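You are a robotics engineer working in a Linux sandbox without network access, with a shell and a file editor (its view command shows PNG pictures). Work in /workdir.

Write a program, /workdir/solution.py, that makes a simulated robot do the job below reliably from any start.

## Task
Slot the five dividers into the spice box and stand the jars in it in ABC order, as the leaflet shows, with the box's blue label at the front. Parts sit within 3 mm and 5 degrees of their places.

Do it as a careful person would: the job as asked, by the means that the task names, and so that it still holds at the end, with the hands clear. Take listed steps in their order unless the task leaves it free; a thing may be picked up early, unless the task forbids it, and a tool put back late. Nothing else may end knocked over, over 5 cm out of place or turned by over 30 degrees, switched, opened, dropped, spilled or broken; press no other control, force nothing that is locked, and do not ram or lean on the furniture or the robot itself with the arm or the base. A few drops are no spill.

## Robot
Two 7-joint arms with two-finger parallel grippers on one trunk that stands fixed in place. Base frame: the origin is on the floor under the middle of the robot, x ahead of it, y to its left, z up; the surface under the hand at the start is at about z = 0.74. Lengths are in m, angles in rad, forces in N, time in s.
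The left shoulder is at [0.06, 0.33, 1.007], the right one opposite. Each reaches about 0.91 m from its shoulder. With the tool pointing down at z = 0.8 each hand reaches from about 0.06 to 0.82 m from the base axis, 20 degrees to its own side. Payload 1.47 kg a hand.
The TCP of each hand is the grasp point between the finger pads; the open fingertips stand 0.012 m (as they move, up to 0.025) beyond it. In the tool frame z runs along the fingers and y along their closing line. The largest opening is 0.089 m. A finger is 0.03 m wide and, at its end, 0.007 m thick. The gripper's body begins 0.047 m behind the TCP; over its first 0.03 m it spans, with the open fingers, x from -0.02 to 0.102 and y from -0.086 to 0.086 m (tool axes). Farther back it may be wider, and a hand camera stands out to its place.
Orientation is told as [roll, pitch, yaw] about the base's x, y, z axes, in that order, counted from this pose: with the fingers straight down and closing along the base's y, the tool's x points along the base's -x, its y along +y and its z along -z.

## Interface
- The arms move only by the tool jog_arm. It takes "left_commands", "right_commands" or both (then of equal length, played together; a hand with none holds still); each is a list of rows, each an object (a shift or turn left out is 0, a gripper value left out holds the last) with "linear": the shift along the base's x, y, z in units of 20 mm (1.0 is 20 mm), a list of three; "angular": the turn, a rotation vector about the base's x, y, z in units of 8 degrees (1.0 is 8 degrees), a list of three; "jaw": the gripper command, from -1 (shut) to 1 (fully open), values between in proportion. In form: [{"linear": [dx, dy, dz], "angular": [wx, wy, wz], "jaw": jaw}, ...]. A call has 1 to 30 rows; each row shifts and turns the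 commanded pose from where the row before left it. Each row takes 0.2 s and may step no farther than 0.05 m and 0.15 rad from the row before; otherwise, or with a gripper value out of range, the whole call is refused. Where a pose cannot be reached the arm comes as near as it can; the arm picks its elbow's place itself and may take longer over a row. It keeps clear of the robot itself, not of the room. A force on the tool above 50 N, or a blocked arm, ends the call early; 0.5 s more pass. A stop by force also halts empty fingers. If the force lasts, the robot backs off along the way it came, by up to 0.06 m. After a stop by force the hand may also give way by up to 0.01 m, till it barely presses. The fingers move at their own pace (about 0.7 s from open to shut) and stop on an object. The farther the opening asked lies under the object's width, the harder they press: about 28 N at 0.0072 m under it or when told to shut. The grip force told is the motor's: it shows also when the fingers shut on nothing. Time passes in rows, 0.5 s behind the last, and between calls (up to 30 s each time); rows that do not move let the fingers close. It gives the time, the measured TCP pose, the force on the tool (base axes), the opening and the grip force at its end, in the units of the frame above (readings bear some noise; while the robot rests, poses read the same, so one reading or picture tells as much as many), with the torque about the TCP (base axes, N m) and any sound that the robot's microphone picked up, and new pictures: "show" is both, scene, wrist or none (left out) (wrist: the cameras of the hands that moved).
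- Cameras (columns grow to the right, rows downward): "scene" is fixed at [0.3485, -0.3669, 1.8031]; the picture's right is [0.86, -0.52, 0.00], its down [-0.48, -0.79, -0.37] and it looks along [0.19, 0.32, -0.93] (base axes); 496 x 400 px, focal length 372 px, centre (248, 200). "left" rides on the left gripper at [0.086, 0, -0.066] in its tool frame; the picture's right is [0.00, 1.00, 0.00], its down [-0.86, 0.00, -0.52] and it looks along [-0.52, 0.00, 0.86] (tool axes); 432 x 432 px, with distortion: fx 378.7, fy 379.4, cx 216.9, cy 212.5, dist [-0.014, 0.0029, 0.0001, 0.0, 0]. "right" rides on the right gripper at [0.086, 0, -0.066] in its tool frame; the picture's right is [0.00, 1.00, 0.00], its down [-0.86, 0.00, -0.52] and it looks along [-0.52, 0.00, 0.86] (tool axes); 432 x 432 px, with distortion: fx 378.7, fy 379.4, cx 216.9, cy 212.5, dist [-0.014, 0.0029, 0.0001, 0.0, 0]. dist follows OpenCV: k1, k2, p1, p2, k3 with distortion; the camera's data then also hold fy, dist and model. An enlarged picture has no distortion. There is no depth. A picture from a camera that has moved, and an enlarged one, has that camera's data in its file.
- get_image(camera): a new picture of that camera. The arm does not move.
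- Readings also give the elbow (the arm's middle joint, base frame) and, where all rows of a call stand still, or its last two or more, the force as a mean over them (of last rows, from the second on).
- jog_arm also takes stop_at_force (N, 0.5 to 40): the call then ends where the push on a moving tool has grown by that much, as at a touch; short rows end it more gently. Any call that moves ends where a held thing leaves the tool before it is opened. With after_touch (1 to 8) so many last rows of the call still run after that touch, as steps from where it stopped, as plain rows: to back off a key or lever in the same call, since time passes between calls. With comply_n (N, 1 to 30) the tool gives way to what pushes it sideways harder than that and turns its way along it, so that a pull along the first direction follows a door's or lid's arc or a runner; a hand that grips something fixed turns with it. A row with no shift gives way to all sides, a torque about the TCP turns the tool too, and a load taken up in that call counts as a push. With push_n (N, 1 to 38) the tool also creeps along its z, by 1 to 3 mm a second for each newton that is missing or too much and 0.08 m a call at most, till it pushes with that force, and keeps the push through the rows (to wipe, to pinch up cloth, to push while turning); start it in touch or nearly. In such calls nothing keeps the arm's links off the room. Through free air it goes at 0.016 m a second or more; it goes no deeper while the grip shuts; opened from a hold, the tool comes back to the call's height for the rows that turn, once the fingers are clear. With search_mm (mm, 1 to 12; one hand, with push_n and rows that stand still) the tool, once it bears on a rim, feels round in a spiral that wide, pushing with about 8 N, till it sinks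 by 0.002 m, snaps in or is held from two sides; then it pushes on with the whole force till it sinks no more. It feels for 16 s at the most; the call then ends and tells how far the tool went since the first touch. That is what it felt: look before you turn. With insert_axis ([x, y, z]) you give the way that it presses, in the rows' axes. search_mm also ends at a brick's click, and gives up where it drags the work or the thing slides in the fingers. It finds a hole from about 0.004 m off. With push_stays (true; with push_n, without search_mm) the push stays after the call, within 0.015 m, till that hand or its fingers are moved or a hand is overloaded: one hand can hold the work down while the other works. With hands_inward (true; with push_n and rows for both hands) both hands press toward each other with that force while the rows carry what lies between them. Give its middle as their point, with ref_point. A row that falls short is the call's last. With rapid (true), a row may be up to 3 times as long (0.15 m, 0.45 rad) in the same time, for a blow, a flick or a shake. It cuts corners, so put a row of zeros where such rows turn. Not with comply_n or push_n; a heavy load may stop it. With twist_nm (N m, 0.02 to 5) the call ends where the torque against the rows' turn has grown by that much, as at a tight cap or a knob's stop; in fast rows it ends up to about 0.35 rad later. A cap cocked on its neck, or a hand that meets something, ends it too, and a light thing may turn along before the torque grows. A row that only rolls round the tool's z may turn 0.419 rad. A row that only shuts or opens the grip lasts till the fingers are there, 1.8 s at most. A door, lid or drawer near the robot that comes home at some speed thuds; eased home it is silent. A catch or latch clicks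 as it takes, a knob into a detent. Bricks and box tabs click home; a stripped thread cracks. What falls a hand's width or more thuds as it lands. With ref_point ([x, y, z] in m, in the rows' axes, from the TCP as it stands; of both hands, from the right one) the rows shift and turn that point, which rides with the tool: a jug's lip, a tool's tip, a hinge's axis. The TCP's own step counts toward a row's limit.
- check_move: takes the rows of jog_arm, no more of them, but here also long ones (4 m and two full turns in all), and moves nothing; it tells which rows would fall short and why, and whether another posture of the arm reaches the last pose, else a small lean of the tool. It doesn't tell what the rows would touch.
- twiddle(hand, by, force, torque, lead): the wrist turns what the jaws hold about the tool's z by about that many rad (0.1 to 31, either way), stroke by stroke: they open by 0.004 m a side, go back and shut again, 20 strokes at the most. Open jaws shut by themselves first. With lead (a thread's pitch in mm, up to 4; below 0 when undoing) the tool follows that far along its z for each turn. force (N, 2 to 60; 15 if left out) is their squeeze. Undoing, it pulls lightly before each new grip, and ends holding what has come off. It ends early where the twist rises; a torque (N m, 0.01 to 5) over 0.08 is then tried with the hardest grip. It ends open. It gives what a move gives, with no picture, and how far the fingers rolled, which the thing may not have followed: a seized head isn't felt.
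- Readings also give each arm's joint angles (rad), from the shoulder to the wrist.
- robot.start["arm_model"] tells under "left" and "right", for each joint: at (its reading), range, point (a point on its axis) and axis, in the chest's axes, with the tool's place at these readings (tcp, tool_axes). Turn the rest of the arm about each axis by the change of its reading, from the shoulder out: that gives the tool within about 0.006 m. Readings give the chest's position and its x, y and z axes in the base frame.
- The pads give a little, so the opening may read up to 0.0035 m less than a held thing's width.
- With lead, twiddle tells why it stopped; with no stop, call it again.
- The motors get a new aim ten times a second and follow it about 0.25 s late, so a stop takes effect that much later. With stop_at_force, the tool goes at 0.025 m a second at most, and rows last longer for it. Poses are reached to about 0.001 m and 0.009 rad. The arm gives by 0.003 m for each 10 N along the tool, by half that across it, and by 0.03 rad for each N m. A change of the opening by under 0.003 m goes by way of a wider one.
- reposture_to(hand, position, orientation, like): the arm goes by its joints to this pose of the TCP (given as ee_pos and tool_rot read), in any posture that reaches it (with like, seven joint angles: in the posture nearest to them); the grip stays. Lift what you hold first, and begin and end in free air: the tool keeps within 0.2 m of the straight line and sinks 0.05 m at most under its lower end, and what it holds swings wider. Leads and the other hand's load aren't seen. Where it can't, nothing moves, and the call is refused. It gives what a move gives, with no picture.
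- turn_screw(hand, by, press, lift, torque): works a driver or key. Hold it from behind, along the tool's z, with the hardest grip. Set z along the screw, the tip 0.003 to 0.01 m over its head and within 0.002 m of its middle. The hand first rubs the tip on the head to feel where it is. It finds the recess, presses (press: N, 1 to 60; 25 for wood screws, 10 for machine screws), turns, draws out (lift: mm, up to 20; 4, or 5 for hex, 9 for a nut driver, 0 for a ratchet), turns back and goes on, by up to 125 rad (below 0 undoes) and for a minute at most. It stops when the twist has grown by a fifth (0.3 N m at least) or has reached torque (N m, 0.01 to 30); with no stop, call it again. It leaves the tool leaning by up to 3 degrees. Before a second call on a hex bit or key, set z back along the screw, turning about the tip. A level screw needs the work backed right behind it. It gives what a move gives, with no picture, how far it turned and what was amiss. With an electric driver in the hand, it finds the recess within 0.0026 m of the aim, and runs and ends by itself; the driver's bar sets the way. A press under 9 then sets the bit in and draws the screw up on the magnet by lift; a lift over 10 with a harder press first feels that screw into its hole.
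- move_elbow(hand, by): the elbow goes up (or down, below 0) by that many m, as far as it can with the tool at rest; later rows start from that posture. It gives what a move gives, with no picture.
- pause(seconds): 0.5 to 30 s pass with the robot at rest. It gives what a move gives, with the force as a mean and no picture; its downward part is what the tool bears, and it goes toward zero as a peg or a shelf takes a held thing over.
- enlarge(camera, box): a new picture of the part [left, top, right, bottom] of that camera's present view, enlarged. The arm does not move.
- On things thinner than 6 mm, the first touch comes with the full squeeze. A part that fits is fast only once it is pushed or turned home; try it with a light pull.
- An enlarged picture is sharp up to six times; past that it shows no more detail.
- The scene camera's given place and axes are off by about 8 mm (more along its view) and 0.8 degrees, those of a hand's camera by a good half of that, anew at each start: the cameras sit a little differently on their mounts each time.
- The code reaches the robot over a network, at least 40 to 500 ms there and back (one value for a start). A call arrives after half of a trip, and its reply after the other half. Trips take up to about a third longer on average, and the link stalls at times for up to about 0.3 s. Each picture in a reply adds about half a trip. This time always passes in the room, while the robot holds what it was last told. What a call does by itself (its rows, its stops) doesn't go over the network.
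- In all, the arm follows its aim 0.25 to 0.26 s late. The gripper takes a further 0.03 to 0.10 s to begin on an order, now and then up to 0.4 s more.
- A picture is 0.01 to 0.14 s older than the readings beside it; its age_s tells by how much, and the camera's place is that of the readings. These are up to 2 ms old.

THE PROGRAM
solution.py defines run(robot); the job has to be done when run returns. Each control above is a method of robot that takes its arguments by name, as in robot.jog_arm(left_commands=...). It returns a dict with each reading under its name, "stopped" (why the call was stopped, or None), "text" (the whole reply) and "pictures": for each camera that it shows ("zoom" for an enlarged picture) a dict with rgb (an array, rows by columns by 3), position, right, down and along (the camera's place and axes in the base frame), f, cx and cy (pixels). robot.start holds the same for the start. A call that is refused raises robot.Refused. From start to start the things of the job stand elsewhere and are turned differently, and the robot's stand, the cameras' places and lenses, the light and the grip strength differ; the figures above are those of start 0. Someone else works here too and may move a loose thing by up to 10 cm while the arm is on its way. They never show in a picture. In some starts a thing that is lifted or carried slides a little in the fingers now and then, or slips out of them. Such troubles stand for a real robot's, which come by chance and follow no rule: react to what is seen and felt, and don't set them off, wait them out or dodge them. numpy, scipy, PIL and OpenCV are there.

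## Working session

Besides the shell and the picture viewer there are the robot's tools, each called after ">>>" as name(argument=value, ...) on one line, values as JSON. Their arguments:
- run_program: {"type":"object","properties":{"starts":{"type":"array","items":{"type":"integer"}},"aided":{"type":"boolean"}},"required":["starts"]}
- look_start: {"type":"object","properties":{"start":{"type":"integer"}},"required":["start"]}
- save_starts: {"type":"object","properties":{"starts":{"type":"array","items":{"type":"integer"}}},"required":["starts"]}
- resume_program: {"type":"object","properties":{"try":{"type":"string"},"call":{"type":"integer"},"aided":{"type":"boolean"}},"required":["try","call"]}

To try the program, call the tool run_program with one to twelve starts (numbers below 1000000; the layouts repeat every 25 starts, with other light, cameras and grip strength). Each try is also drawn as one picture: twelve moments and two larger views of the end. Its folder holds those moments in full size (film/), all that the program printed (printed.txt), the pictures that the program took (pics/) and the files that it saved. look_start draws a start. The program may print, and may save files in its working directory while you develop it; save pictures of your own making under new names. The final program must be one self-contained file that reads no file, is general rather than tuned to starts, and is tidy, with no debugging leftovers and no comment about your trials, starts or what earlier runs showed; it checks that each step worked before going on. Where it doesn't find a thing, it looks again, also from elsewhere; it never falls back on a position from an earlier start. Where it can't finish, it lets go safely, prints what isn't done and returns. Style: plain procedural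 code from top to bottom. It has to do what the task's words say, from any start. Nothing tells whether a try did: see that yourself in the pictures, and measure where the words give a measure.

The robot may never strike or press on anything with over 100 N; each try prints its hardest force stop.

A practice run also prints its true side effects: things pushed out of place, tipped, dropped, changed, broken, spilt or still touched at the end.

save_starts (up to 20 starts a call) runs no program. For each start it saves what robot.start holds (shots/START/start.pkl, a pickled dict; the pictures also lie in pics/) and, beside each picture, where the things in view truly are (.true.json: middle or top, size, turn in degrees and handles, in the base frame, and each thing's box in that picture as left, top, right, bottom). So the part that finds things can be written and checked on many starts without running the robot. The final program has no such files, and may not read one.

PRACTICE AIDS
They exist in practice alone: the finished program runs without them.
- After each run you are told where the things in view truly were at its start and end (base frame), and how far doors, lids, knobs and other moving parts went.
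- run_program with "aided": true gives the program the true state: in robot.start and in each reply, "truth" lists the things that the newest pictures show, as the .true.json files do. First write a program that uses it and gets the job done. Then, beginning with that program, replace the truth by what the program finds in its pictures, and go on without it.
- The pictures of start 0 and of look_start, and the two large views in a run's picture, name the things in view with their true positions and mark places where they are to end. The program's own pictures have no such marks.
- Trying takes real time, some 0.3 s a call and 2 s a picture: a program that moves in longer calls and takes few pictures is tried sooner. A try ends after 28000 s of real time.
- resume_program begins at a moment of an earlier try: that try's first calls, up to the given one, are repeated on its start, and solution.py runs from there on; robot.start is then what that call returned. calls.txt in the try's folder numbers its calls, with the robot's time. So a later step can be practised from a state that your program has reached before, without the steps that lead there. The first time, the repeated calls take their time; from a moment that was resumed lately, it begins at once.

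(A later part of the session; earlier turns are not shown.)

```bash
cd /workdir && cat src/h_look.py && cat src/i_jars.py
```

```text
# ---------------------------------------------------------------- looking

def look(hand):
    picture = state["robot"].get_image(camera=hand)["pictures"][hand]
    keep(hand, picture, None)  #dbg
    return make_view(hand, picture, reading(hand, "gripper_width"))


def view_pose(hand, target, distance, wrist=0.0, slant=(0.0, 0.0)):
    """A tool pose whose camera looks at the target with this slant, or as near to that as the arm can."""
    out = bearing(hand, target)
    for change in sorted(np.arange(-0.5, 0.9, 0.05), key=abs):
        for twist in (0.0, 0.5, -0.5, 1.0, -1.0):
            lean = np.array(slant) + change * toward(out)[:2]
            axes = tool_axes(out + wrist + twist, lean) @ rotation([0.0, CAMERA_SLANT, 0.0])
            tool = target - distance * tool_axes(0, lean)[:, 2] - axes @ CAMERA_PLACE, axes
            if tool[0][2] > TRAVEL_HEIGHT and reaches(hand, *tool) and wrist_bend(hand, *tool) > 0.3:
                if room(tool, FULL_OPENING, [FAR_AWAY]) > 0.012:
                    return tool
    return None


def look_at(hand, target, distance, wrist=0.0, slant=(0.0, 0.0)):
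    """Look at a target with the empty hand; gives a list with the view, which is empty if the arm can't."""
    right, left = state["sides"]
    target = np.array([target[0], np.clip(target[1], right + 0.18, left - 0.18), target[2]])
    goal = view_pose(hand, target, distance, wrist, slant)
    if goal is None:
        return []
    use(hand)
    travel(hand, goal, opening=FULL_OPENING, within=0.03)
    return [look(hand)]


def nearer_hand(point):
    return "left" if point[1] > 0 else "right"


def look_over(hand, spots):
    return [view for x, y in spots for view in look_at(hand, (x, y, TABLE), 0.56)]


def spot_box(views):
    score, pose = best_match(wood_map(views, BOX_RIM - 0.007), box_pattern)
    note('spot box', round(score, 2), pose.round(3))  #dbg
    return pose if score > 0.55 else None


def calibrate_hand(hand, views, box_known):
    """Calibrate a hand's camera on the box, which is looked at from several sides."""
    for distance in (0.32, 0.38, 0.44):
        middle = at_height(state["box"], BOX_RIM)
        for wrist, slant in ((-2.0, 0.45), (0.0, 0.0), (2.0, 0.45)):
            views = views + look_at(hand, middle, distance, wrist, -slant * toward(bearing(hand, middle) + wrist)[:2])
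        box, agreeing = calibrate(hand, views, state["box"], box_known)
        note('calibrated', hand, round(agreeing, 2), box.round(4), (1000 * state["mount"][hand]).round(1))  #dbg
        if agreeing > 0.6:
            state["box"] = box
            return views
        state["mount"][hand], box_known = np.zeros(7), False
        views = look_at(hand, middle, 0.56)
        box = spot_box(views)
        state["box"] = state["box"] if box is None else box
    raise RuntimeError(f"the {hand} camera could not be calibrated on the box")


def label_share(views, side):
    """How much of the label's place on a long wall (side: 1 or -1 along the box's y) is not wood; None if unseen."""
    grid = grid_points((0.052, 0.009), 0.003, 0)
    points = place(state["box"], np.dstack([grid[..., 0], grid[..., 2] + side * BOX_HALF[1], grid[..., 1] + 0.77]))
    normal = side * toward(state["box"][2] + math.pi / 2)
    shares = []
    for view in views:
        shades, seen = shades_at(view, points)
        if seen.mean() > 0.6 and unit(view["origin"] - points[3, 17]) @ normal > 0.22:
            shares.append(1 - is_wood(shades)[seen].mean())
    return min(shares, default=None)


def find_label(views):
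    """Turn the box's frame so that its y runs from the label's wall to the back."""
    for side in (-1, 1):
        normal = side * toward(state["box"][2] + math.pi / 2)
        wall = at_height(state["box"], 0.77) + BOX_HALF[1] * normal
        if label_share(views, side) is None:
            hand = nearer_hand(wall + 0.2 * normal)
            facing = wrap(angle_of(normal) - bearing(hand, wall))
            views = views + look_at(hand, wall, 0.33, np.clip(facing, -2.0, 2.0), -0.45 * normal[:2])
    front, back = (0.5 if share is None else share for share in (label_share(views, -1), label_share(views, 1)))
    note('label', front, back)  #dbg
    if abs(front - back) < 0.25:
        raise RuntimeError("the box's label was not found")
    if back > front:
        state["box"] = combine(state["box"], (0, 0, math.pi))


def measure_box(hand):
    """Look at the box from above and note its pose; if it has been moved, search for it. Gives the views."""
    guess = state["box"]
    for wrist in (0.0, 1.3, -1.3):
        views = look_at(hand, at_height(guess, BOX_RIM), 0.32, wrist)
        pose = fit_outline(views, guess, box_outline()) if views else None
        if pose is not None:
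            note('box', hand, (1000 * (pose - state["box"])).round(1))  #dbg
            state["box"] = pose
            return views
        pose = spot_box(look_at(hand, at_height(guess, BOX_RIM), 0.52, wrist))
        if pose is not None:
            guess = np.r_[pose[:2], guess[2] + wrap(2 * (pose[2] - guess[2])) / 2]
    raise RuntimeError("the box was not found")


def spot_rack(views):
    """The rack's rough pose in these views."""
    field = wood_map(views, RACKED_TOP - 0.01)
    field[(np.abs(local(state["box"], table_grid(0))[..., :2]) < BOX_HALF + 0.012).all(-1)] = -1
    return best_match(field, rack_pattern)[1]


def find_rack(guess):
    """Look at the rack from above and note its pose, which the two long dividers in it give."""
    for wrist in (0.0, 1.3, -1.3, 0.6):
        views = look_at("right", at_height(guess, RACKED_TOP), 0.42, wrist)
        guess = spot_rack(views) if views else guess
        ends = [fit_outline(views, combine(guess, (0, y, 0)), divider_outline("long")) if views else None
                for y in (-RACK_PITCH, RACK_PITCH)]
        if ends[0] is not None and ends[1] is not None:
            state["rack"] = rack = np.mean(ends, 0)
            note('rack found', rack.round(4), (1000 * (ends[1] - ends[0])).round(1))  #dbg
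            state["racked"] = {k: combine(rack, (0, (k - 2) * RACK_PITCH, 0)) for k in range(len(RACK_ORDER))}
            return
    raise RuntimeError("the dividers were not found")


def note_jars(views):
    """Note the jars that these views show standing on the table or the box's floor; gives their names.

    A lid that is read best at a greater height belongs to a jar that stands on the dividers or on other jars.
    """
    best, on_lids = {}, (TABLE + BOX_FLOOR) / 2 + JAR_HEIGHT
    for view, floor in itertools.product(views, (TABLE, BOX_FLOOR, BOX_RIM, on_lids)):
        for name, (pose, fit) in lids_in(view, floor + JAR_HEIGHT).items():
            perched = floor > BOX_FLOOR
            if fit > best.get(name, [0.0])[0] and (perched or in_box(pose) == (floor == BOX_FLOOR)):
                best[name] = fit, pose, perched
    found = {name: pose for name, (_, pose, perched) in best.items() if not perched}
    state["jars"].update(found)
    return set(found)


def survey():
    """Find the box, the dividers, the jars and the free table, and calibrate both hand cameras."""
    views = {}
    for hand, spots in SURVEY_SPOTS.items():
        views[hand] = look_over(hand, spots)
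        state["table shade"][hand] = table_shade(views[hand])
    state["box"] = spot_box(views["left"] + views["right"])
    if state["box"] is None:
        state["box"] = spot_box(look_over("left", [(0.6, 0.1)]) + look_over("right", [(0.6, -0.1), (0.6, -0.3)]))
    if state["box"] is None:
        raise RuntimeError("the box was not found")
    close = calibrate_hand("right", views["right"], False)
    find_rack(spot_rack(views["right"] + views["left"]))
    close += calibrate_hand("left", views["left"], True)
    find_label(close)
    note_jars(close)
    for x, y in ((0.55, 0.25), (0.78, 0.15), (0.78, 0.4), (0.5, 0.45), (0.45, 0.05)):
        if len(state["jars"]) < len(JARS):
            note_jars(look_at("left", (x, y, TABLE), 0.42, 0.8))
    note('jars', {k: v.round(3).tolist() for k, v in state["jars"].items()})  #dbg
    map_table(close + views["right"] + views["left"])


# ---------------------------------------------------------------- handling jars

def grasp_as_made(hand, pose):
    """The tool's present pose in the frame of a thing that the fingers have just centred between them."""
    point, axes = tool_pose(hand)
    across = unit(axes[:, 1] * [1, 1, 0])
    middle = at_height(pose, 0) + across * (across @ (point - at_height(pose, 0)))
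    return local((*middle[:2], pose[2]), point), rotation(-pose[2] * UP) @ axes


def jar_grasps(tilt):
    """Tool poses on a jar that stands on the table, in its own frame, all round at this tilt."""
    turns = [tool_axes(heading, tilt * toward(heading)[:2]) for heading in np.radians(np.arange(0, 360, 15))]
    return [((TABLE + JAR_HEIGHT - 0.015) * UP - 0.012 * axes[:, 2], axes) for axes in turns]


def on_jar(pose, grasp):
    return on_thing(pose, grasp, lid_height(pose) - TABLE - JAR_HEIGHT)


def before_jar(tool):
    """Where the hand looks at a jar before it closes in."""
    return shifted(tool, 0.05 * (1 + tool[1][2, 2]) * UP - 0.05 * tool[1][:, 2])


def carried(tool, grasp):
    """The tool over this pose, high enough for its jar to pass over the others."""
    return at_height(tool[0], grasp[0][2] + JAR_HEIGHT + 0.02), tool[1]


def jar_ease(hand, pose, grasp, prisms):
    """How well the hand can hold a jar at this pose: its room, a little less for a strained arm; below 0 if not."""
    tool = on_jar(pose, grasp)
    if not all(reaches(hand, *t, FULL_STRETCH) for t in (tool, before_jar(tool), carried(tool, grasp))):
        return -1.0
    strain = max(np.linalg.norm(wrist_span(hand, *carried(tool, grasp))) - 0.6, 0.0)
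    free = min(room(tool, JAR_OPENING, prisms), room(before_jar(tool), JAR_OPENING, prisms), 0.01)
    return free - 0.0015 if free < 0.002 else free * (1 - 12 * strain - 0.05 * abs(wrist_angle(hand, *tool))) + 0.001


def plan_into_cell(name):
    """The hand and the upright grasp that take a jar straight to its cell, or None."""
    prisms, best = obstacles(name), (0.001, None)
    for hand in SHOULDER:
        for grasp in jar_grasps(0.0):
            at_cell = jar_ease(hand, cell(name), grasp, prisms)
            if at_cell > best[0]:
                at_jar = jar_ease(hand, state["jars"][name], grasp, prisms)
                best = max(best, (min(at_cell, at_jar), (hand, grasp, cell(name))), key=lambda b: b[0])
        if best[0] > 0.004:
            break
    return best[1]


def plan_aside(name, keep_clear=()):
    """The hand, the grasp and the free spot for bringing a jar within the left hand's easy reach, or None."""
    pose, prisms = state["jars"][name], obstacles(name)
    spots = free_spots(prisms + list(keep_clear))
    spots = spots[np.abs(np.linalg.norm(spots[:, :2] - SHOULDER["left"][:2], axis=1) - 0.53) < 0.11]
    spots = spots[np.argsort(np.linalg.norm(spots[:, :2] - pose[:2], axis=1))]
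    for tilt in np.radians([0, 15, 30, 45, 58]):
        options = [(jar_ease(hand, pose, grasp, prisms), hand, grasp)
                   for hand, grasp in itertools.product(SHOULDER, jar_grasps(tilt))]
        for ease, hand, grasp in sorted(options, key=lambda option: -option[0])[:4]:
            for spot in spots[:400:3] if ease > 0.002 else []:
                for turn in (0.0, 0.5, -0.5, 1.0, -1.0, 1.5, -1.5):
                    goal = np.r_[spot[:2], wrap(pose[2] + turn)]
                    if jar_ease(hand, goal, grasp, prisms) > 0.005:
                        return hand, grasp, goal
    return None


def right_jar(name, pose):
    """Pick up a jar that has fallen and stand it on a free spot, or first lay it where that can be done."""
    model, prisms, onward = jar_model(name), obstacles(name), {}
    pose = pose[0], pose[1] @ rotation([math.atan2(pose[1][2, 2], pose[1][2, 1]), 0.0, 0.0])
    if pose[1][2, 0] > 0.97 and pose[0][2] < BOX_FLOOR + JAR_HEIGHT / 2 + 0.004:
        pose = pose[0], pose[1] @ rotation(math.pi * UP)
    for hand, (number, grip) in itertools.product(SHOULDER, enumerate(model["grips"])):
        from_the_lid = grip["axes"][0, 2] < -0.6
        for rest in resting_poses(hand, model, grip, np.eye(3)[0], pose[0], prisms) if from_the_lid else []:
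            cost = effort(hand, rest, grip, prisms)
            if cost < 1.2:
                onward[hand, number] = cost, rest
                break
    plan = plan_pick(model, pose, prisms, onward)
    if plan is None:
        make_room(name, pose[0], [prism(at_height(pose[0], 0), (0, 0), 1.0, 0.08)])
        state["let go at"] = pose[0]
        return
    hand, number, pose, rest = plan
    note('right jar', name, hand, number, np.degrees(heading_and_lean(on_part(pose, model["grips"][number])[1])[1]).round(), rest is None)  #dbg
    made = take_part(hand, model, pose, model["grips"][number], 0.09)
    if made is not None:
        put_part_down(hand, made, [rest or onward[hand, number][1], pose])


def find_jar(name, near):
    """Find a jar, which may have been moved or have fallen, and see to it that it stands."""
    for _ in range(10):
        if name in note_jars(look_at(nearer_hand(near + [0.0, 0.12, 0.0]), at_height(near, TABLE + 0.04), 0.38)):
            return
        pose = find_part(jar_model(name), name, near)
        if pose is None:
            return
        state["jars"].pop(name, None)
        right_jar(name, pose)
        near = state["let go at"]
    raise RuntimeError(f"the fallen {name} jar could not be stood up")


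def take_jar(hand, name, grasp):
    """Look at a jar from close by, grip it and lift it; gives the grasp as made, or None if it isn't in the hand."""
    pose = state["jars"][name]
    use(hand)
    if travel(hand, before_jar(on_jar(pose, grasp)), opening=JAR_OPENING):
        return None
    seen = lids_in(look(hand), lid_height(pose))
    note('take', name, hand, pose.round(3), np.degrees(heading_and_lean(on_jar(pose, grasp)[1])[0]).round(), np.degrees(np.linalg.norm(heading_and_lean(grasp[1])[1])).round(), {k: round(float(v[1]), 2) for k, v in seen.items()}, name in seen and (1000 * (seen[name][0] - pose)).round(1))  #dbg
    if name not in seen or np.linalg.norm(seen[name][0][:2] - pose[:2]) > 0.005:
        return None
    state["jars"][name] = seen[name][0]
    if abs(wrap(seen[name][0][2] - pose[2])) > 0.12:
        return None
    pose = seen[name][0]
    tool = on_jar(pose, grasp)
    if move(hand, [tool], 0.05, stop_at_force=5.0) or settle(hand, tool, 0.0015, 2):
        withdraw(hand, JAR_OPENING)
        return None
    set_opening(hand, 0.0)
    if holds(hand, 2 * JAR_RADIUS):
        made = grasp_as_made(hand, pose)
        made = shifted(made, (TABLE + JAR_HEIGHT - lid_height(pose)) * UP)
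        move(hand, [carried(tool, grasp)], 0.08, rest=1)
        if holds(hand, 2 * JAR_RADIUS):
            return made
    note('LOST', name, reading(hand, 'gripper_width'), tool_pose(hand)[0] - tool[0])  #dbg
    withdraw(hand, JAR_OPENING)
    return None


def lower_jar(hand, grasp, goal):
    """Carry the held jar over a pose and lower it till it touches; gives whether it stands on the floor there."""
    tool = on_jar(goal, grasp)
    above, near = carried(tool, grasp), shifted(tool, 0.008 * UP)
    if travel(hand, above, above[0][2], 0.15) or settle(hand, above, 0.0015, 2):
        return False
    look(hand)  #dbg
    if not (move(hand, [near], 0.05, stop_at_force=3.0) or settle(hand, near, 0.0008, 3)):
        move(hand, [shifted(tool, -0.005 * UP)], 0.015, stop_at_force=2.5)
    note('set', (1000 * (tool_pose(hand)[0] - tool[0])).round(1), reading(hand, 'wrist_force'), reading(hand, 'gripper_width'))  #dbg
    return tool_pose(hand)[0][2] < tool[0][2] + 0.02


def set_jar_down(hand, name, grasp, goal):
    """Stand the held jar at a pose, or else back where it came from; gives whether it is seen standing after."""
    for spot in (goal, state["jars"][name]):
        down = lower_jar(hand, grasp, spot)
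        if not holds(hand, 2 * JAR_RADIUS):
            break
        if down:
            state["jars"][name] = state["let go at"] = spot
            set_opening(hand, JAR_OPENING)
            move(hand, [before_jar(on_jar(spot, grasp))], 0.06, rest=1)
            seen = note_jars([look(hand)])
            note('stood', name, name in seen, (1000 * local(spot, at_height(state["jars"][name], 0))[:2]).round(1), np.degrees(wrap(state["jars"][name][2] - spot[2])).round(1))  #dbg
            return name in seen
    note('LOST in carry', name, reading(hand, 'gripper_width'), tool_pose(hand)[0])  #dbg
    withdraw(hand, JAR_OPENING)
    return False


def shift_jar(name, plan):
    """Move a jar as planned; if it isn't seen standing after that, find it."""
    hand, grasp, goal = plan
    state["let go at"] = state["jars"][name]
    made = take_jar(hand, name, grasp)
    if made is None or not set_jar_down(hand, name, made, goal):
        find_jar(name, state["let go at"])


def make_room(key, spot, keep_clear):
    """Bring the nearest of the jars that stand around a part to a free spot outside these prisms."""
    distances = {name: np.linalg.norm(pose[:2] - spot[:2]) + 0.05 * in_box(pose)
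                 for name, pose in state["jars"].items()}
    for name in sorted(distances, key=distances.get)[:5]:
        plan = plan_aside(name, keep_clear) if name != key and distances[name] < 0.2 else None
        if plan is not None:
            note('make room', name, plan[0], plan[2].round(3))  #dbg
            return shift_jar(name, plan)
    raise RuntimeError(f"a part at {spot[:2].round(2)} is out of reach")


def set_aside(name, keep_clear=()):
    """Bring a jar to a free spot; if its neighbours are in the hand's way, bring one of them instead."""
    pose, plan = state["jars"][name], plan_aside(name, keep_clear)
    note('aside', name, plan and (plan[0], plan[2].round(3)))  #dbg
    if plan is None:
        make_room(name, pose, list(keep_clear) + [prism(pose, (0, 0), 1.0, 0.08)])
    else:
        shift_jar(name, plan)


def in_place(name, within):
    """Whether a jar was last seen that near the middle of its cell, and turned by 1.6 degrees a mm of that at most."""
    if name not in state["jars"]:
        return False
    error = state["jars"][name] - cell(name)
    return np.linalg.norm(error[:2]) < within and abs(wrap(error[2])) < 28 * within


def stand_jar(name):
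    """Stand a jar in its cell, with its label to the front."""
    for attempt in range(12):
        if name not in state["jars"]:
            find_jar(name, np.array([0.6, 0.25, 0.0]))
        if in_place(name, 0.0018 if attempt < 5 else 0.0025):
            return
        if attempt > 1:
            note_jars(measure_box("left"))
        in_cell = [jar for jar, pose in state["jars"].items() if np.linalg.norm((pose - cell(name))[:2]) < 0.03]
        in_way = next((jar for jar in in_cell if jar != name), None)
        plan = None if in_way else plan_into_cell(name)
        if plan is None:
            set_aside(in_way or name)
        else:
            shift_jar(name, plan)
    raise RuntimeError(f"the {name} jar could not be stood in its cell")


def stand_jars():
    """Stand the jars in the box in ABC order, then look at all of them and put right what has shifted."""
    waiting = list(JARS)
    measure_box("left")
    for _ in range(4):
        for name in waiting:
            stand_jar(name)
        for name in sorted(set(JARS) - note_jars(measure_box("left"))):
            find_jar(name, state["jars"][name])
        waiting = [name for name in JARS if not in_place(name, 0.0025)]
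        note('final', waiting, max(round(1000 * np.linalg.norm((state["jars"][n] - cell(n))[:2]), 1) for n in JARS))  #dbg
        if not waiting:
            return
    raise RuntimeError("some jars do not stay in their places")
```

```bash
cd /workdir && cat src/e_find.py; cat x5.py; cat t53.py
```

```text
# ---------------------------------------------------------------- finding the box and the dividers

def table_grid(z):
    return grid_points(MAP_HALF, MAP_PIXEL, z) + MAP_MIDDLE


def wood_map(views, z):
    """1 where all views show wood at this height, -1 where one does not, 0 where none looks."""
    seen_any, denied = False, False
    for view in views:
        shades, seen = shades_at(view, table_grid(z))
        seen_any, denied = seen_any | seen, denied | (seen & ~is_wood(shades))
    return (seen_any - 2.0 * denied).astype(np.float32)


def best_match(field, pattern):
    """The pose at which a pattern, a function of its own x and y, fits the map best, and how well (up to 1)."""
    best = (-2.0, None)
    for yaw in np.radians(np.arange(-180, 0, 3)):
        x, y, _ = np.abs(local((0, 0, yaw), grid_points((0.18, 0.18), MAP_PIXEL, 0))).transpose(2, 0, 1)
        kernel = pattern(x, y).astype(np.float32)
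        scores = cv2.filter2D(field, -1, kernel / np.abs(kernel).sum(), borderType=cv2.BORDER_CONSTANT)
        if scores.max() > best[0]:
            best = (scores.max(), np.r_[table_grid(0).reshape(-1, 3)[scores.argmax(), :2], yaw])
    return best


def box_pattern(x, y):
    outside = np.maximum(x - BOX_HALF[0], y - BOX_HALF[1])
    return np.select([outside < -0.014, outside < 0, outside < 0.014], [0.1, 1, -1])


def rack_pattern(x, y):
    body = np.maximum(x - 0.072, y - 0.083)
    stubs = np.maximum(x - DIVIDER_LENGTH["long"] / 2, np.abs(y - RACK_PITCH) - 0.005)
    return np.select([body < 0, stubs < 0, (body < 0.05) & (x > 0.09) | (body < 0.015) & (y > 0.083)], [0.4, 4, -0.7])


def outline(half, z, end_span, side_span, count):
    """Points and outward normals on the ends and sides of a level rectangle, within the spans from its middle."""
    points, normals = [], []
    for sign in (1, -1):
        for t in np.r_[np.linspace(*end_span, count), -np.linspace(*end_span, count)]:
            points.append((sign * half[0], t, z))
            normals.append((sign, 0, 0))
        for t in np.r_[np.linspace(*side_span, count), -np.linspace(*side_span, count)]:
            points.append((t, sign * half[1], z))
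            normals.append((0, sign, 0))
    return np.array(points), np.array(normals, float)


def box_outline():
    return outline(BOX_HALF, BOX_RIM, (0.003, 0.088), (0.003, 0.117), 16)


def divider_outline(kind):
    half = DIVIDER_LENGTH[kind] / 2
    return outline((half, DIVIDER_THICK / 2), RACKED_TOP, (0.0002, 0.0008), (0.078, half - 0.004), 5)


def wood_edges(view, pose, shape, reach):
    """Where the wood ends near each point of an outline whose side face is turned away from the camera.

    Gives the points' indices, the edges' pixels and the outward directions in the picture.
    """
    points, normals = place(pose, shape[0]), place((0, 0, pose[2]), shape[1])
    pixels = project(view, points)
    along = unit(project(view, points + 0.001 * np.cross(normals, UP)) - pixels)
    outward = np.c_[-along[:, 1], along[:, 0]]
    scale = ((project(view, points + 0.001 * normals) - pixels) * outward).sum(1) / 0.001
    outward *= np.sign(scale)[:, None]
    steps = np.arange(-1, 1.001, 1 / 48) * (reach * np.median(np.abs(scale)) + 2.5)
    lines = pixels[:, None] + steps[:, None] * outward[:, None]
    rgb = sum(sample(view["rgb"], lines + k * along[:, None]) for k in (-1, 0, 1)) / 3
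    table = state["table shade"][view["hand"]]
    warmth = rgb @ [math.exp(-table[0]), -0.5, -0.5 * math.exp(-table[1])]
    fall = -gaussian_filter1d(warmth, 0.7 / (steps[1] - steps[0]), order=1, mode="nearest")
    index, peak = np.arange(len(points)), fall.argmax(1)
    weight = np.maximum(fall - 0.5 * fall.max(1, keepdims=True), 0) * (np.abs(steps - steps[peak, None]) < 2)
    edge = (weight * steps).sum(1) / (weight.sum(1) + 1e-9)
    inner, outer = (np.abs(steps - edge[:, None] - side).argmin(1) for side in (-2.5, 2.5))
    good = (((camera(view)[0] - points) * normals).sum(1) < 0.004) & (sample(view["clear"], lines).min(1) > 0.99)
    good &= is_wood(shade(rgb[index, inner]) - table) & (warmth[index, outer] < 0.55 * warmth[index, inner])
    return index[good], (pixels + edge[:, None] * outward)[good], outward[good]


def edge_errors(views, edges, pose, shape, mount=None):
    return np.concatenate([((project(view, place(pose, shape[0][index]), mount) - pixels) * outward).sum(1)
                           for view, (index, pixels, outward) in zip(views, edges)])


def fit_outline(views, pose, shape, reaches_in_turn=(0.008, 0.003, 0.0015)):
    """Move a pose till its outline lies on the wood's edges; None unless both an end and a side bear it out."""
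    start = np.array(pose, float)
    for reach in reaches_in_turn:
        edges = [wood_edges(view, pose, shape, reach) for view in views]
        pose = least_squares(lambda p: np.r_[edge_errors(views, edges, p, shape), (p - start) * (30, 30, 3)],
                             pose, loss="soft_l1", f_scale=0.4, x_scale=0.001).x
    close = np.abs(edge_errors(views, edges, pose, shape)) < 3.0
    normals = np.concatenate([shape[1][index] for index, _, _ in edges])[close]
    return pose if np.abs(normals).sum(0)[:2].min() >= 0.12 * len(shape[0]) and close.mean() > 0.6 else None


def calibrate(hand, views, pose, box_known):
    """Fit how the camera sits on its mount, and the box's pose, to the box's rim in several views.

    Gives the pose and the share of the edges that agree with it.
    """
    shape, start = box_outline(), np.array(pose, float)
    weights = np.r_[np.full(3, 2e4 if box_known else 1.0), np.full(7, 60.0)]
    for reach in (0.014, 0.006, 0.002, 0.0015):
        edges = [wood_edges(view, pose, shape, reach) for view in views]

        def errors(x):
            found = edge_errors(views, edges, x[:3], shape, x[3:10]) + x[10]
            return np.r_[found, (x[:10] - np.r_[start, np.zeros(7)]) * weights, 3 * x[10]]

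        fit = least_squares(errors, np.r_[pose, state["mount"][hand], 0.0], loss="soft_l1", f_scale=0.3, x_scale=0.001)
        pose, state["mount"][hand] = fit.x[:3], fit.x[3:10]
    state['dbg']=fit  #dbg
    return pose, (np.abs(fit.fun[:-11]) < 0.7).sum() / max(len(fit.fun) - 11, 50 * len(views))



RICH=[(0.32,-2.0,0.45,0,0),(0.32,2.0,0.45,0,0),(0.32,0,0,0,0),(0.32,0,0,0.08,0),(0.32,0,0,-0.08,0),(0.32,0,0,0,0.06),(0.5,0,0,0,0),(0.28,0,0.45,0,0),(0.32,-1.3,0,0,0),(0.32,1.3,0,0,0),(0.32,-2.2,0.0,0,0),(0.32,2.2,0.0,0,0),(0.24,0,0,0,0)]
def rich(hand,where):
    middle=at_height(state["box"],BOX_RIM); b=bearing(hand,middle)
    for k,(dist,wrist,slant,across,along) in enumerate(RICH):
        t=middle+across*toward(b+math.pi/2)+along*toward(b)
        if look_at(hand,t,dist,wrist,-slant*toward(b+wrist)[:2]): LOG['views'][-1]['rich']=(where,k)
def fit_divider(kind,spot):
    if not state.get('richdone'):
        state['richdone']=1
        rich('right',1); rich('left',1)
def stand_jars(): pass
_bring=bring_box_to_front
def bring_box_to_front():
    rich('left',0); rich('right',0); _bring()
from lib import *
from multiprocessing import Pool
cv2.setNumThreads(1)
np.set_printoptions(suppress=True,linewidth=200,precision=2)
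shape=box_outline(); REF=pickle.load(open('ref.pkl','rb'))
def cal(hand,views,pose,wz,z0=0.001):
    state['mount'][hand]=np.zeros(7); weights=np.r_[np.full(6,60.0),wz]
    for reach in (0.014,0.006,0.002,0.0015):
        edges=[wood_edges(v,pose,shape,reach) for v in views]
        err=lambda x:np.r_[edge_errors(views,edges,x[:3],shape,x[3:10])+x[10],3*x[10],np.repeat((x[3:10]-[0,0,0,0,0,0,z0])*weights/10,100)]
        fit=least_squares(err,np.r_[pose,state['mount'][hand],0],loss='soft_l1',f_scale=0.3,x_scale=0.001)
        pose,state['mount'][hand]=fit.x[:3],fit.x[3:10]
    return fit.x[3:10]
def onplane(v,m,px,z):
    o,a=camera(v,m); r=np.c_[(px-v['centre'])/v['focal'],np.ones(len(px))]@a.T
    return o+r*((z-o[2])/r[:,2:])
SETS={'old':(0,'s',0,2,1),'B':(0,'s',0,1,3,4),'C':(0,'s',0,1,3,4,7),'D':(0,'s',0,1,3,4,8,9),'G':(0,'s',0,1,3,4,6,7,10,11),'all0':(0,'s',*range(13)),'B1':(1,0,1,3,4),'C1':(1,0,1,3,4,7),'G1':(1,0,1,3,4,6,7,10,11)}
def one(f):
    d=load(f[5:]); x=REF[f[5:]]; out={}
    for h in SHOULDER:
        ref=np.r_[x[6:12] if h=='left' else x[12:18],x[18]]
        V={w['rich']:getview(d,i,False) for i,w in enumerate(d['views']) if 'rich' in w and w['hand']==h}
        S=[getview(d,i,False) for i in ((0,1,2) if h=='left' else (3,4,5))]
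        for name,(w,*ks) in SETS.items():
          for wz in (60,5000):
            vs=[v for k in ks for v in (S if k=='s' else [V[w,k]] if (w,k) in V else [])]
            m=cal(h,vs,x[3*w:3*w+3],wz)
            v=V[1,2]; P=place(x[3:6],[(a*0.087,b*0.058,BOX_RIM) for a in (-1,1) for b in (-1,1)]); px=project(v,P,ref)
            e1=np.linalg.norm(onplane(v,m,px,BOX_RIM)-onplane(v,ref,px,BOX_RIM),axis=1).max()
            v=V[1,7]; o,a=camera(v,ref); p=o+a@[0,0.0,0.14]; px=project(v,p[None],ref)
            e2=np.linalg.norm(onplane(v,m,px,p[2])-onplane(v,ref,px,p[2]))
            out[name,wz,h]=(1000*e1,1000*e2,1000*np.linalg.norm((m-ref)[3:6]))
    return out
if __name__=='__main__':
    R=Pool(2).map(one,sorted(glob.glob('runs/037_*')),1)
    for name in SETS:
      for wz in (60,5000):
        a=np.array([r[name,wz,h] for r in R for h in SHOULDER]); print(name,wz,'rms',np.sqrt((a**2).mean(0)),'max',a.max(0))
```

```bash
cd /workdir && cat src/b_geom.py src/c_move.py src/d_pics.py src/z_run.py src/dbg.py
```

```text
# ---------------------------------------------------------------- geometry

def wrap(angle):
    return (angle + math.pi) % (2 * math.pi) - math.pi


def unit(vector):
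    return vector / (np.linalg.norm(vector, axis=-1, keepdims=True) + 1e-12)


def toward(angle):
    return np.array([math.cos(angle), math.sin(angle), 0.0])


def angle_of(vector):
    return math.atan2(vector[1], vector[0])


def at_height(point, z):
    return np.array([point[0], point[1], z])


def rotation(vector):
    return Rotation.from_rotvec(vector).as_matrix()


def turn_between(axes_from, axes_to):
    return Rotation.from_matrix(axes_to @ axes_from.T).as_rotvec()


def place(pose, points):
    """Points of a standing thing's own frame (z as in the base frame) in the base frame; pose is x, y, yaw."""
    return np.asarray(points, float) @ rotation(pose[2] * UP).T + [pose[0], pose[1], 0.0]


def local(pose, points):
    return (np.asarray(points, float) - [pose[0], pose[1], 0.0]) @ rotation(pose[2] * UP)


def combine(pose, inner):
    """A pose given in a standing thing's frame, in the base frame."""
    return np.r_[place(pose, at_height(inner, 0))[:2], wrap(pose[2] + inner[2])]


def on_thing(pose, grasp, rise=0.0):
    """The tool pose for a grasp (point, axes) given in a standing thing's frame."""
    return place(pose, grasp[0]) + rise * UP, rotation(pose[2] * UP) @ grasp[1]


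def shifted(tool, shift):
    return tool[0] + shift, tool[1]


def tool_axes(heading, lean=(0.0, 0.0)):
    """Tool axes with the camera's side toward heading and the fingers swung from straight down toward lean."""
    return rotation([lean[1], -lean[0], 0.0]) @ rotation(heading * UP) @ np.diag([1.0, -1.0, -1.0])


def heading_and_lean(axes):
    lean = unit(axes[:2, 2]) * math.acos(np.clip(-axes[2, 2], -1, 1))
    return angle_of(rotation([-lean[1], lean[0], 0.0]) @ axes[:, 0]), lean


def bearing(hand, point):
    return angle_of(point[:2] - SHOULDER[hand][:2])


def wrist_angle(hand, point, axes):
    """How far the last joint is from the middle of its range, roughly."""
    return wrap(heading_and_lean(axes)[0] - bearing(hand, point))


def wrist_span(hand, point, axes):
    """The vector from the shoulder to the wrist for a tool pose; the straight arm has 0.649."""
    span = point - 0.2468 * axes[:, 2] - SHOULDER[hand]
    return span - 0.076 * unit(span - (span @ axes[:, 2]) * axes[:, 2])


def wrist_bend(hand, point, axes):
    """How far the tool is bent down from the forearm, roughly; near zero the wrist flips over."""
    span = wrist_span(hand, point, axes)
    length = np.linalg.norm(span)
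    forearm = math.acos(np.clip((length ** 2 + 0.0346) / (0.702 * length), -1, 1)) - math.asin(span[2] / length)
    return math.atan2(-axes[2, 2], axes[:2, 2] @ unit(span[:2])) - forearm - 0.22


def reaches(hand, point, axes, limit=EASY_STRETCH):
    return (0.25 < np.linalg.norm(wrist_span(hand, point, axes)) < limit and wrist_bend(hand, point, axes) > 0.12
            and abs(wrist_angle(hand, point, axes)) < WRIST_RANGE)


def fingertip(opening):
    """How far the fingertips stand beyond the TCP."""
    return float(np.interp(opening, [0.0, 0.03, 0.05, 0.07, 0.089], [0.025, 0.025, 0.023, 0.019, 0.012]))


def hand_blocks(opening):
    """The hand as blocks (low corner, high corner) in the tool frame, the fingers' parts first."""
    tip, pad = fingertip(opening), opening / 2
    knuckle = 0.054 + 0.38 * opening
    finger = [((-0.015, pad, tip - 0.042), (0.015, pad + 0.007, tip)),
              ((-0.009, pad + 0.007, tip - 0.046), (0.009, pad + 0.013, tip - 0.010)),
              ((-0.015, pad - 0.002, tip - 0.075), (0.015, pad + 0.018, tip - 0.041)),
              ((-0.007, pad, tip - 0.075), (0.007, pad + 0.030, tip - 0.052)),
              ((-0.007, pad, tip - 0.095), (0.007, knuckle, tip - 0.062))]
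    mirrored = [((low[0], -high[1], low[2]), (high[0], -low[1], high[2])) for low, high in finger]
    body = [((-0.025, -0.053, -0.085), (0.025, 0.053, -0.047)),
            ((-0.058, -0.053, -0.125), (0.040, 0.053, -0.083)),
            ((-0.040, -0.055, -0.295), (0.040, 0.055, -0.125)),
            ((0.072, -0.016, -0.100), (0.112, 0.016, -0.062)),
            ((0.040, -0.006, -0.125), (0.080, 0.006, -0.090))]
    return np.array(finger + mirrored + body)


def block_points(low, high, spacing):
    ticks = [np.linspace(a, b, int(math.ceil((b - a) / spacing)) + 1) for a, b in zip(low, high)]
    grid = np.stack(np.meshgrid(*ticks, indexing="ij"), -1).reshape(-1, 3)
    return grid[((grid == low) | (grid == high)).any(1)]


# ---------------------------------------------------------------- moving

def other(hand):
    return "right" if hand == "left" else "left"


def reading(hand, name):
    return state["reply"][hand + "_" + name]


def tool_pose(hand):
    axes = Rotation.from_euler("xyz", reading(hand, "tool_rot")).as_matrix() @ np.diag([-1.0, 1.0, -1.0])
    return np.array(reading(hand, "ee_pos")), axes


def row(shift=(0.0, 0.0, 0.0), turn=(0.0, 0.0, 0.0)):
    return {"linear": [float(v) / 0.02 for v in shift], "angular": [math.degrees(v) / 8 for v in turn]}


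def jog(hand, rows, **options):
    """Play rows on one hand; gives why it was stopped, or None."""
    for first in range(0, len(rows), 30):
        part = {hand + "_commands": rows[first:first + 30]}
        state["reply"] = state["robot"].jog_arm(**part, **options)
        if state["reply"]["stopped"]:
            state["aim"][hand] = tool_pose(hand)
            break
    return state["reply"]["stopped"]


def leg(hand, start, goal, wrist, speed):
    """Tool poses, a row apart, from start to goal; the wrist stays within its range. Gives its last angle too."""
    (heading, lean), (_, goal_lean) = heading_and_lean(start[1]), heading_and_lean(goal[1])
    swing = wrap(bearing(hand, goal[0]) - bearing(hand, start[0]))
    turn = wrist_angle(hand, *goal) - wrist + swing
    if abs(wrap(turn)) < 0.2:
        turn = wrap(turn)
    upright = np.allclose(start[1][2], goal[1][2], atol=0.06)
    if upright:
        goal_lean = rotation(-turn * UP)[:2, :2] @ goal_lean
    angle = np.linalg.norm(goal_lean - lean) + abs(turn)
    steps = max(np.linalg.norm(goal[0] - start[0]) / (0.2 * speed), angle / 0.135, 1e-6)
    weights = np.ones(math.ceil(steps)) if steps < 2 else np.r_[0.35, 0.7, np.ones(math.ceil(steps) - 2), 0.7, 0.35]
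    poses = []
    for t in np.cumsum(weights) / weights.sum():
        swung = rotation(upright * t * turn * UP)[:2, :2] @ (lean + t * (goal_lean - lean))
        poses.append((start[0] + t * (goal[0] - start[0]), tool_axes(heading + t * turn, swung)))
    return poses, wrist + turn - swing


def route(hand, goals, speed):
    start = state["aim"][hand]
    joint = reading(hand, "joint angles")[6] * SIDE[hand]
    wrist = joint + wrap(wrist_angle(hand, *start) - joint)
    poses = [start]
    for goal in goals:
        more, wrist = leg(hand, poses[-1], goal, wrist, speed)
        poses += more
    return poses


def move(hand, goals, speed=0.2, opening=None, rest=0, **options):
    """Take the tool through the goals (point, axes); gives why it was stopped, or None."""
    poses = route(hand, goals, speed)
    rows = [row(b[0] - a[0], turn_between(a[1], b[1])) for a, b in zip(poses, poses[1:])]
    rows += [row() for _ in range(rest)]
    if opening is not None:
        rows[0]["jaw"] = 2 * opening / FULL_OPENING - 1
    state["aim"][hand] = poses[-1]
    return jog(hand, rows, **options)


def set_opening(hand, opening):
    jog(hand, [{"jaw": 2 * opening / FULL_OPENING - 1}])
    return reading(hand, "gripper_width")


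def miss(hand, goal):
    """How far the tool is from a pose, with its turn counted at a divider's length."""
    point, axes = tool_pose(hand)
    return np.linalg.norm(np.r_[goal[0] - point, 0.1 * turn_between(axes, goal[1])])


def settle(hand, goal, within=0.0008, tries=4):
    """Correct the tool's pose by its readings, since the joints stick a little; gives why it was stopped."""
    for _ in range(tries):
        note('  settle', hand, (1000 * (goal[0] - tool_pose(hand)[0])).round(1), np.degrees(turn_between(tool_pose(hand)[1], goal[1])).round(2))  #dbg
        if miss(hand, goal) < within:
            break
        state["aim"][hand] = tool_pose(hand)
        if move(hand, [goal], rest=1):
            return state["reply"]["stopped"]
    state["aim"][hand] = goal
    return None


def by_way_of(hand, goal, height):
    ends = state["aim"][hand], goal
    return [(at_height(point, height), axes) for point, axes in ends if point[2] < height - 0.002] + [goal]


def straighten(hand):
    """Bring the arm back to its plain posture, from which the elbow drifts with every move."""
    note('  straighten', hand, reading(hand, "joint angles"))  #dbg
    robot, goal = state["robot"], (np.array([0.5, 0.25 * SIDE[hand], 1.05]), tool_axes(0.0))
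    if move(hand, by_way_of(hand, goal, 0.93), rest=1):
        return state["reply"]["stopped"]
    for _ in range(2):
        try:
            state["reply"] = robot.reposture_to(hand=hand, position=goal[0].tolist(), orientation=[0.0, 0.0, math.pi],
                                                like=PLAIN_POSTURE)
            break
        except robot.Refused:
            note('  REFUSED', reading(hand, "joint angles"))  #dbg
            state["reply"] = robot.move_elbow(hand=hand, by=0.3)
    state["aim"][hand] = tool_pose(hand)
    note('  straightened', hand, reading(hand, "joint angles"))  #dbg
    return state["reply"]["stopped"]


def travel(hand, goal, height=TRAVEL_HEIGHT, speed=0.2, opening=None, within=0.006):
    """Go to a tool pose by way of a safe height; gives why the tool did not get there, or None."""
    for again in (False, True):
        if again and straighten(hand) or move(hand, by_way_of(hand, goal, height), speed, opening, rest=1):
            return state["reply"]["stopped"]
        if miss(hand, goal) < within or not settle(hand, goal, within, 2) and miss(hand, goal) < within:
            return None
        note('  travel missed', hand, goal[0].round(3), round(miss(hand, goal), 4), reading(hand, "joint angles"))  #dbg
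    return "out of reach"


def is_twisted(hand):
    joints = reading(hand, "joint angles")
    return abs(joints[2]) > 1.0 or abs(joints[4]) > 1.3 or joints[5] < 0


def parking_pose(hand):
    return np.array([0.28, 0.51 * SIDE[hand], 1.05]), tool_axes(0.7 * SIDE[hand])


def is_parked(hand):
    return miss(hand, parking_pose(hand)) < 0.05


def park(hand):
    """Bring a hand to its side; a twisted arm, whose elbow would swing wide, is straightened if there is room."""
    if not is_parked(hand):
        if is_twisted(hand) and is_parked(other(hand)):
            straighten(hand)
        travel(hand, parking_pose(hand), 0.95, within=0.05)


def use(hand):
    """Get the other arm out of this one's way, and this one into a posture with room in its joints."""
    park(other(hand))
    if is_twisted(hand):
        straighten(hand)


# ---------------------------------------------------------------- pictures

def make_view(hand, picture, opening):
    """A picture with its camera's data and a mask of the pixels that the fingers leave clear."""
    axes = np.stack([picture["right"], picture["down"], picture["along"]], 1)
    view = {"hand": hand, "rgb": picture["rgb"].astype(np.float32), "origin": np.array(picture["position"]),
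            "axes": Rotation.from_matrix(axes).as_matrix(), "dist": picture.get("dist", (0.0, 0.0)),
            "focal": np.array([picture["f"], picture.get("fy", picture["f"])]),
            "centre": np.array([picture["cx"], picture["cy"]]) - 0.5}
    tool = view["axes"] @ (rotation([0.0, -CAMERA_SLANT, 0.0]) @ rotation(math.pi / 2 * UP)).T
    clear = np.zeros(view["rgb"].shape[:2], np.float32)
    clear[3:-3, 3:-3] = 1
    for low, high in hand_blocks(opening)[:10]:
        corners = view["origin"] + (block_points(low - 0.003, high + 0.003, 1.0) - CAMERA_PLACE) @ tool.T
        cv2.fillConvexPoly(clear, cv2.convexHull(project(view, corners).astype(np.int32)), 0)
    view["clear"] = clear
    return view


def camera(view, mount=None):
    """The camera's place and axes, corrected by its mount's shift and turn and by the table's true height."""
    mount = state["mount"][view["hand"]] if mount is None else mount
    return view["origin"] + view["axes"] @ mount[:3] + mount[6] * UP, view["axes"] @ rotation(mount[3:6])


def project(view, points, mount=None):
    origin, axes = camera(view, mount)
    seen = (points - origin) @ axes
    flat = seen[..., :2] / np.maximum(seen[..., 2:], 0.01)
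    square = np.minimum((flat ** 2).sum(-1, keepdims=True), 1.5)
    return flat * (1 + view["dist"][0] * square + view["dist"][1] * square ** 2) * view["focal"] + view["centre"]


def sample(image, pixels):
    grid = pixels.reshape(-1, pixels.shape[-2], 2).astype(np.float32)
    return cv2.remap(image, grid, None, cv2.INTER_LINEAR).reshape(pixels.shape[:-1] + image.shape[2:])


def grid_points(half, pixel, z):
    """A level grid around the origin: rows along y, columns along x."""
    x, y = (pixel * np.arange(-round(h / pixel), round(h / pixel) + 1) for h in half)
    return np.stack(np.broadcast_arrays(x[None], y[:, None], z), -1)


def colours_at(view, points):
    """The picture's colours at these points, and whether each is in clear view."""
    pixels = project(view, points)
    return sample(view["rgb"], pixels), sample(view["clear"], pixels) > 0.99


def shade(rgb):
    """A colour as logarithms: red over green, blue over green, and brightness."""
    logs = np.log(rgb + 6.0)
    return np.stack([logs[..., 0] - logs[..., 1], logs[..., 2] - logs[..., 1], np.log(rgb.mean(-1) + 6.0)], -1)


def table_shade(views):
    """The commonest shade in these pictures, which is the table's."""
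    shades = np.concatenate([shade(cv2.blur(v["rgb"], (5, 5)))[v["clear"] > 0][::7] for v in views])
    counts, reds, blues = np.histogram2d(shades[:, 0], shades[:, 1], 60, [(-0.6, 0.6), (-0.6, 0.6)])
    red, blue = np.unravel_index(cv2.blur(counts, (3, 3)).argmax(), counts.shape)
    return np.median(shades[np.hypot(shades[:, 0] - reds[red], shades[:, 1] - blues[blue]) < 0.1], 0)


def shades_at(view, points):
    """The shade against the table's at these points, and whether each is in clear view."""
    rgb, seen = colours_at(view, points)
    return shade(rgb) - state["table shade"][view["hand"]], seen


def edge_slopes(rgb):
    """How steeply brightness and colour change, squared, as complex numbers of twice the slope's angle."""
    logs = cv2.GaussianBlur(np.log(rgb + 12.0), (0, 0), 0.8)
    shades = np.dstack([logs[..., 1], 2 * (logs[..., 0] - logs[..., 1]), 2 * (logs[..., 2] - logs[..., 1])])
    return ((np.gradient(shades, axis=1) + 1j * np.gradient(shades, axis=0)) ** 2).sum(2)


def is_wood(shades):
    return (shades[..., 0] > 0.13) & (shades[..., 1] < np.minimum(shades[..., 0] - 0.27, 0.02))


def is_bare(shades):
    return np.hypot(shades[..., 0], shades[..., 1]) < 0.085


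# ---------------------------------------------------------------- the job

def give_up(why):
    """Say what is left to do, and set down what the hands may still hold."""
    jars = [name for name in JARS if not in_place(name, 0.0025)]
    print(f"Not done, as {why}. Dividers left: {len(GROOVES) - len(state['fitted'])}. Jars left: {jars}.")
    note("Not done:", why)  #dbg
    for hand in SHOULDER:
        if reading(hand, "grip_force") > 5 and reading(hand, "gripper_width") > 0.002:
            point, axes = state["aim"][hand] = tool_pose(hand)
            move(hand, [(at_height(point, TABLE), axes)], 0.025, stop_at_force=2.0)
            withdraw(hand, min(reading(hand, "gripper_width") + 0.012, FULL_OPENING))


def run(robot):
    state.clear()
    state.update(robot=robot, reply=robot.start, prints=lid_prints(), jars={}, racked={}, fitted=[], failed=[])
    state["aim"] = {hand: tool_pose(hand) for hand in SHOULDER}
    state["mount"] = {hand: np.zeros(7) for hand in SHOULDER}
    state["table shade"] = {}
    state["heights"] = np.full(table_grid(0).shape[:2], TABLE)
    state["sides"] = -MAP_HALF[1], MAP_HALF[1]
    try:
        survey()
        bring_box_to_front()
        for kind, spot in GROOVES:
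            fit_divider(kind, spot)
        stand_jars()
    except (RuntimeError, ValueError, robot.Refused) as why:
        give_up(why)
    for hand in SHOULDER:
        park(hand)
import pickle
import time as _time
LOG = {'views': [], 'calls': []}
def note(*a):
    line = f"[{state['reply']['time_s']:.0f} c{len(LOG['calls'])} v{len(LOG['views'])}] " + ' '.join(str(x) for x in a)
    open('notes.txt', 'a').write(line + '\n')
def keep(hand, p, held):
    p = dict(p); p.update(hand=hand, held=held, opening=reading(hand, 'gripper_width'), tool=tool_pose(hand), q=reading(hand, 'joint angles'), time=state['reply']['time_s'], tag=sys._getframe(2).f_code.co_name + '<' + sys._getframe(3).f_code.co_name, snap=snapshot())
    LOG['views'].append(p)
def snapshot():
    import copy
    return copy.deepcopy({k: v for k, v in state.items() if k not in ('robot', 'reply', 'prints', 'heights', 'surface')})
class Proxy:
    def __init__(s, r): s.r = r; s.Refused = r.Refused; s.start = r.start
    def __getattr__(s, n):
        def f(**k):
            out = getattr(s.r, n)(**k)
            LOG['calls'].append((n, k, {a: b for a, b in out.items() if a != 'pictures'}))
            if out.get('stopped') and 'as much as was asked' not in out['stopped']: note('  STOP', n, out['stopped'][:110])
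            return out
        return f
import sys
_run = run
def run(robot):
    np.set_printoptions(suppress=True, linewidth=200)
    t0 = _time.time()
    try:
        _run(Proxy(robot))
    finally:
        LOG['state'] = {k: v for k, v in state.items() if k not in ('robot', 'reply', 'prints')}
        pickle.dump(LOG, open('log.pkl', 'wb'))
        note('real time', round(_time.time() - t0))
```

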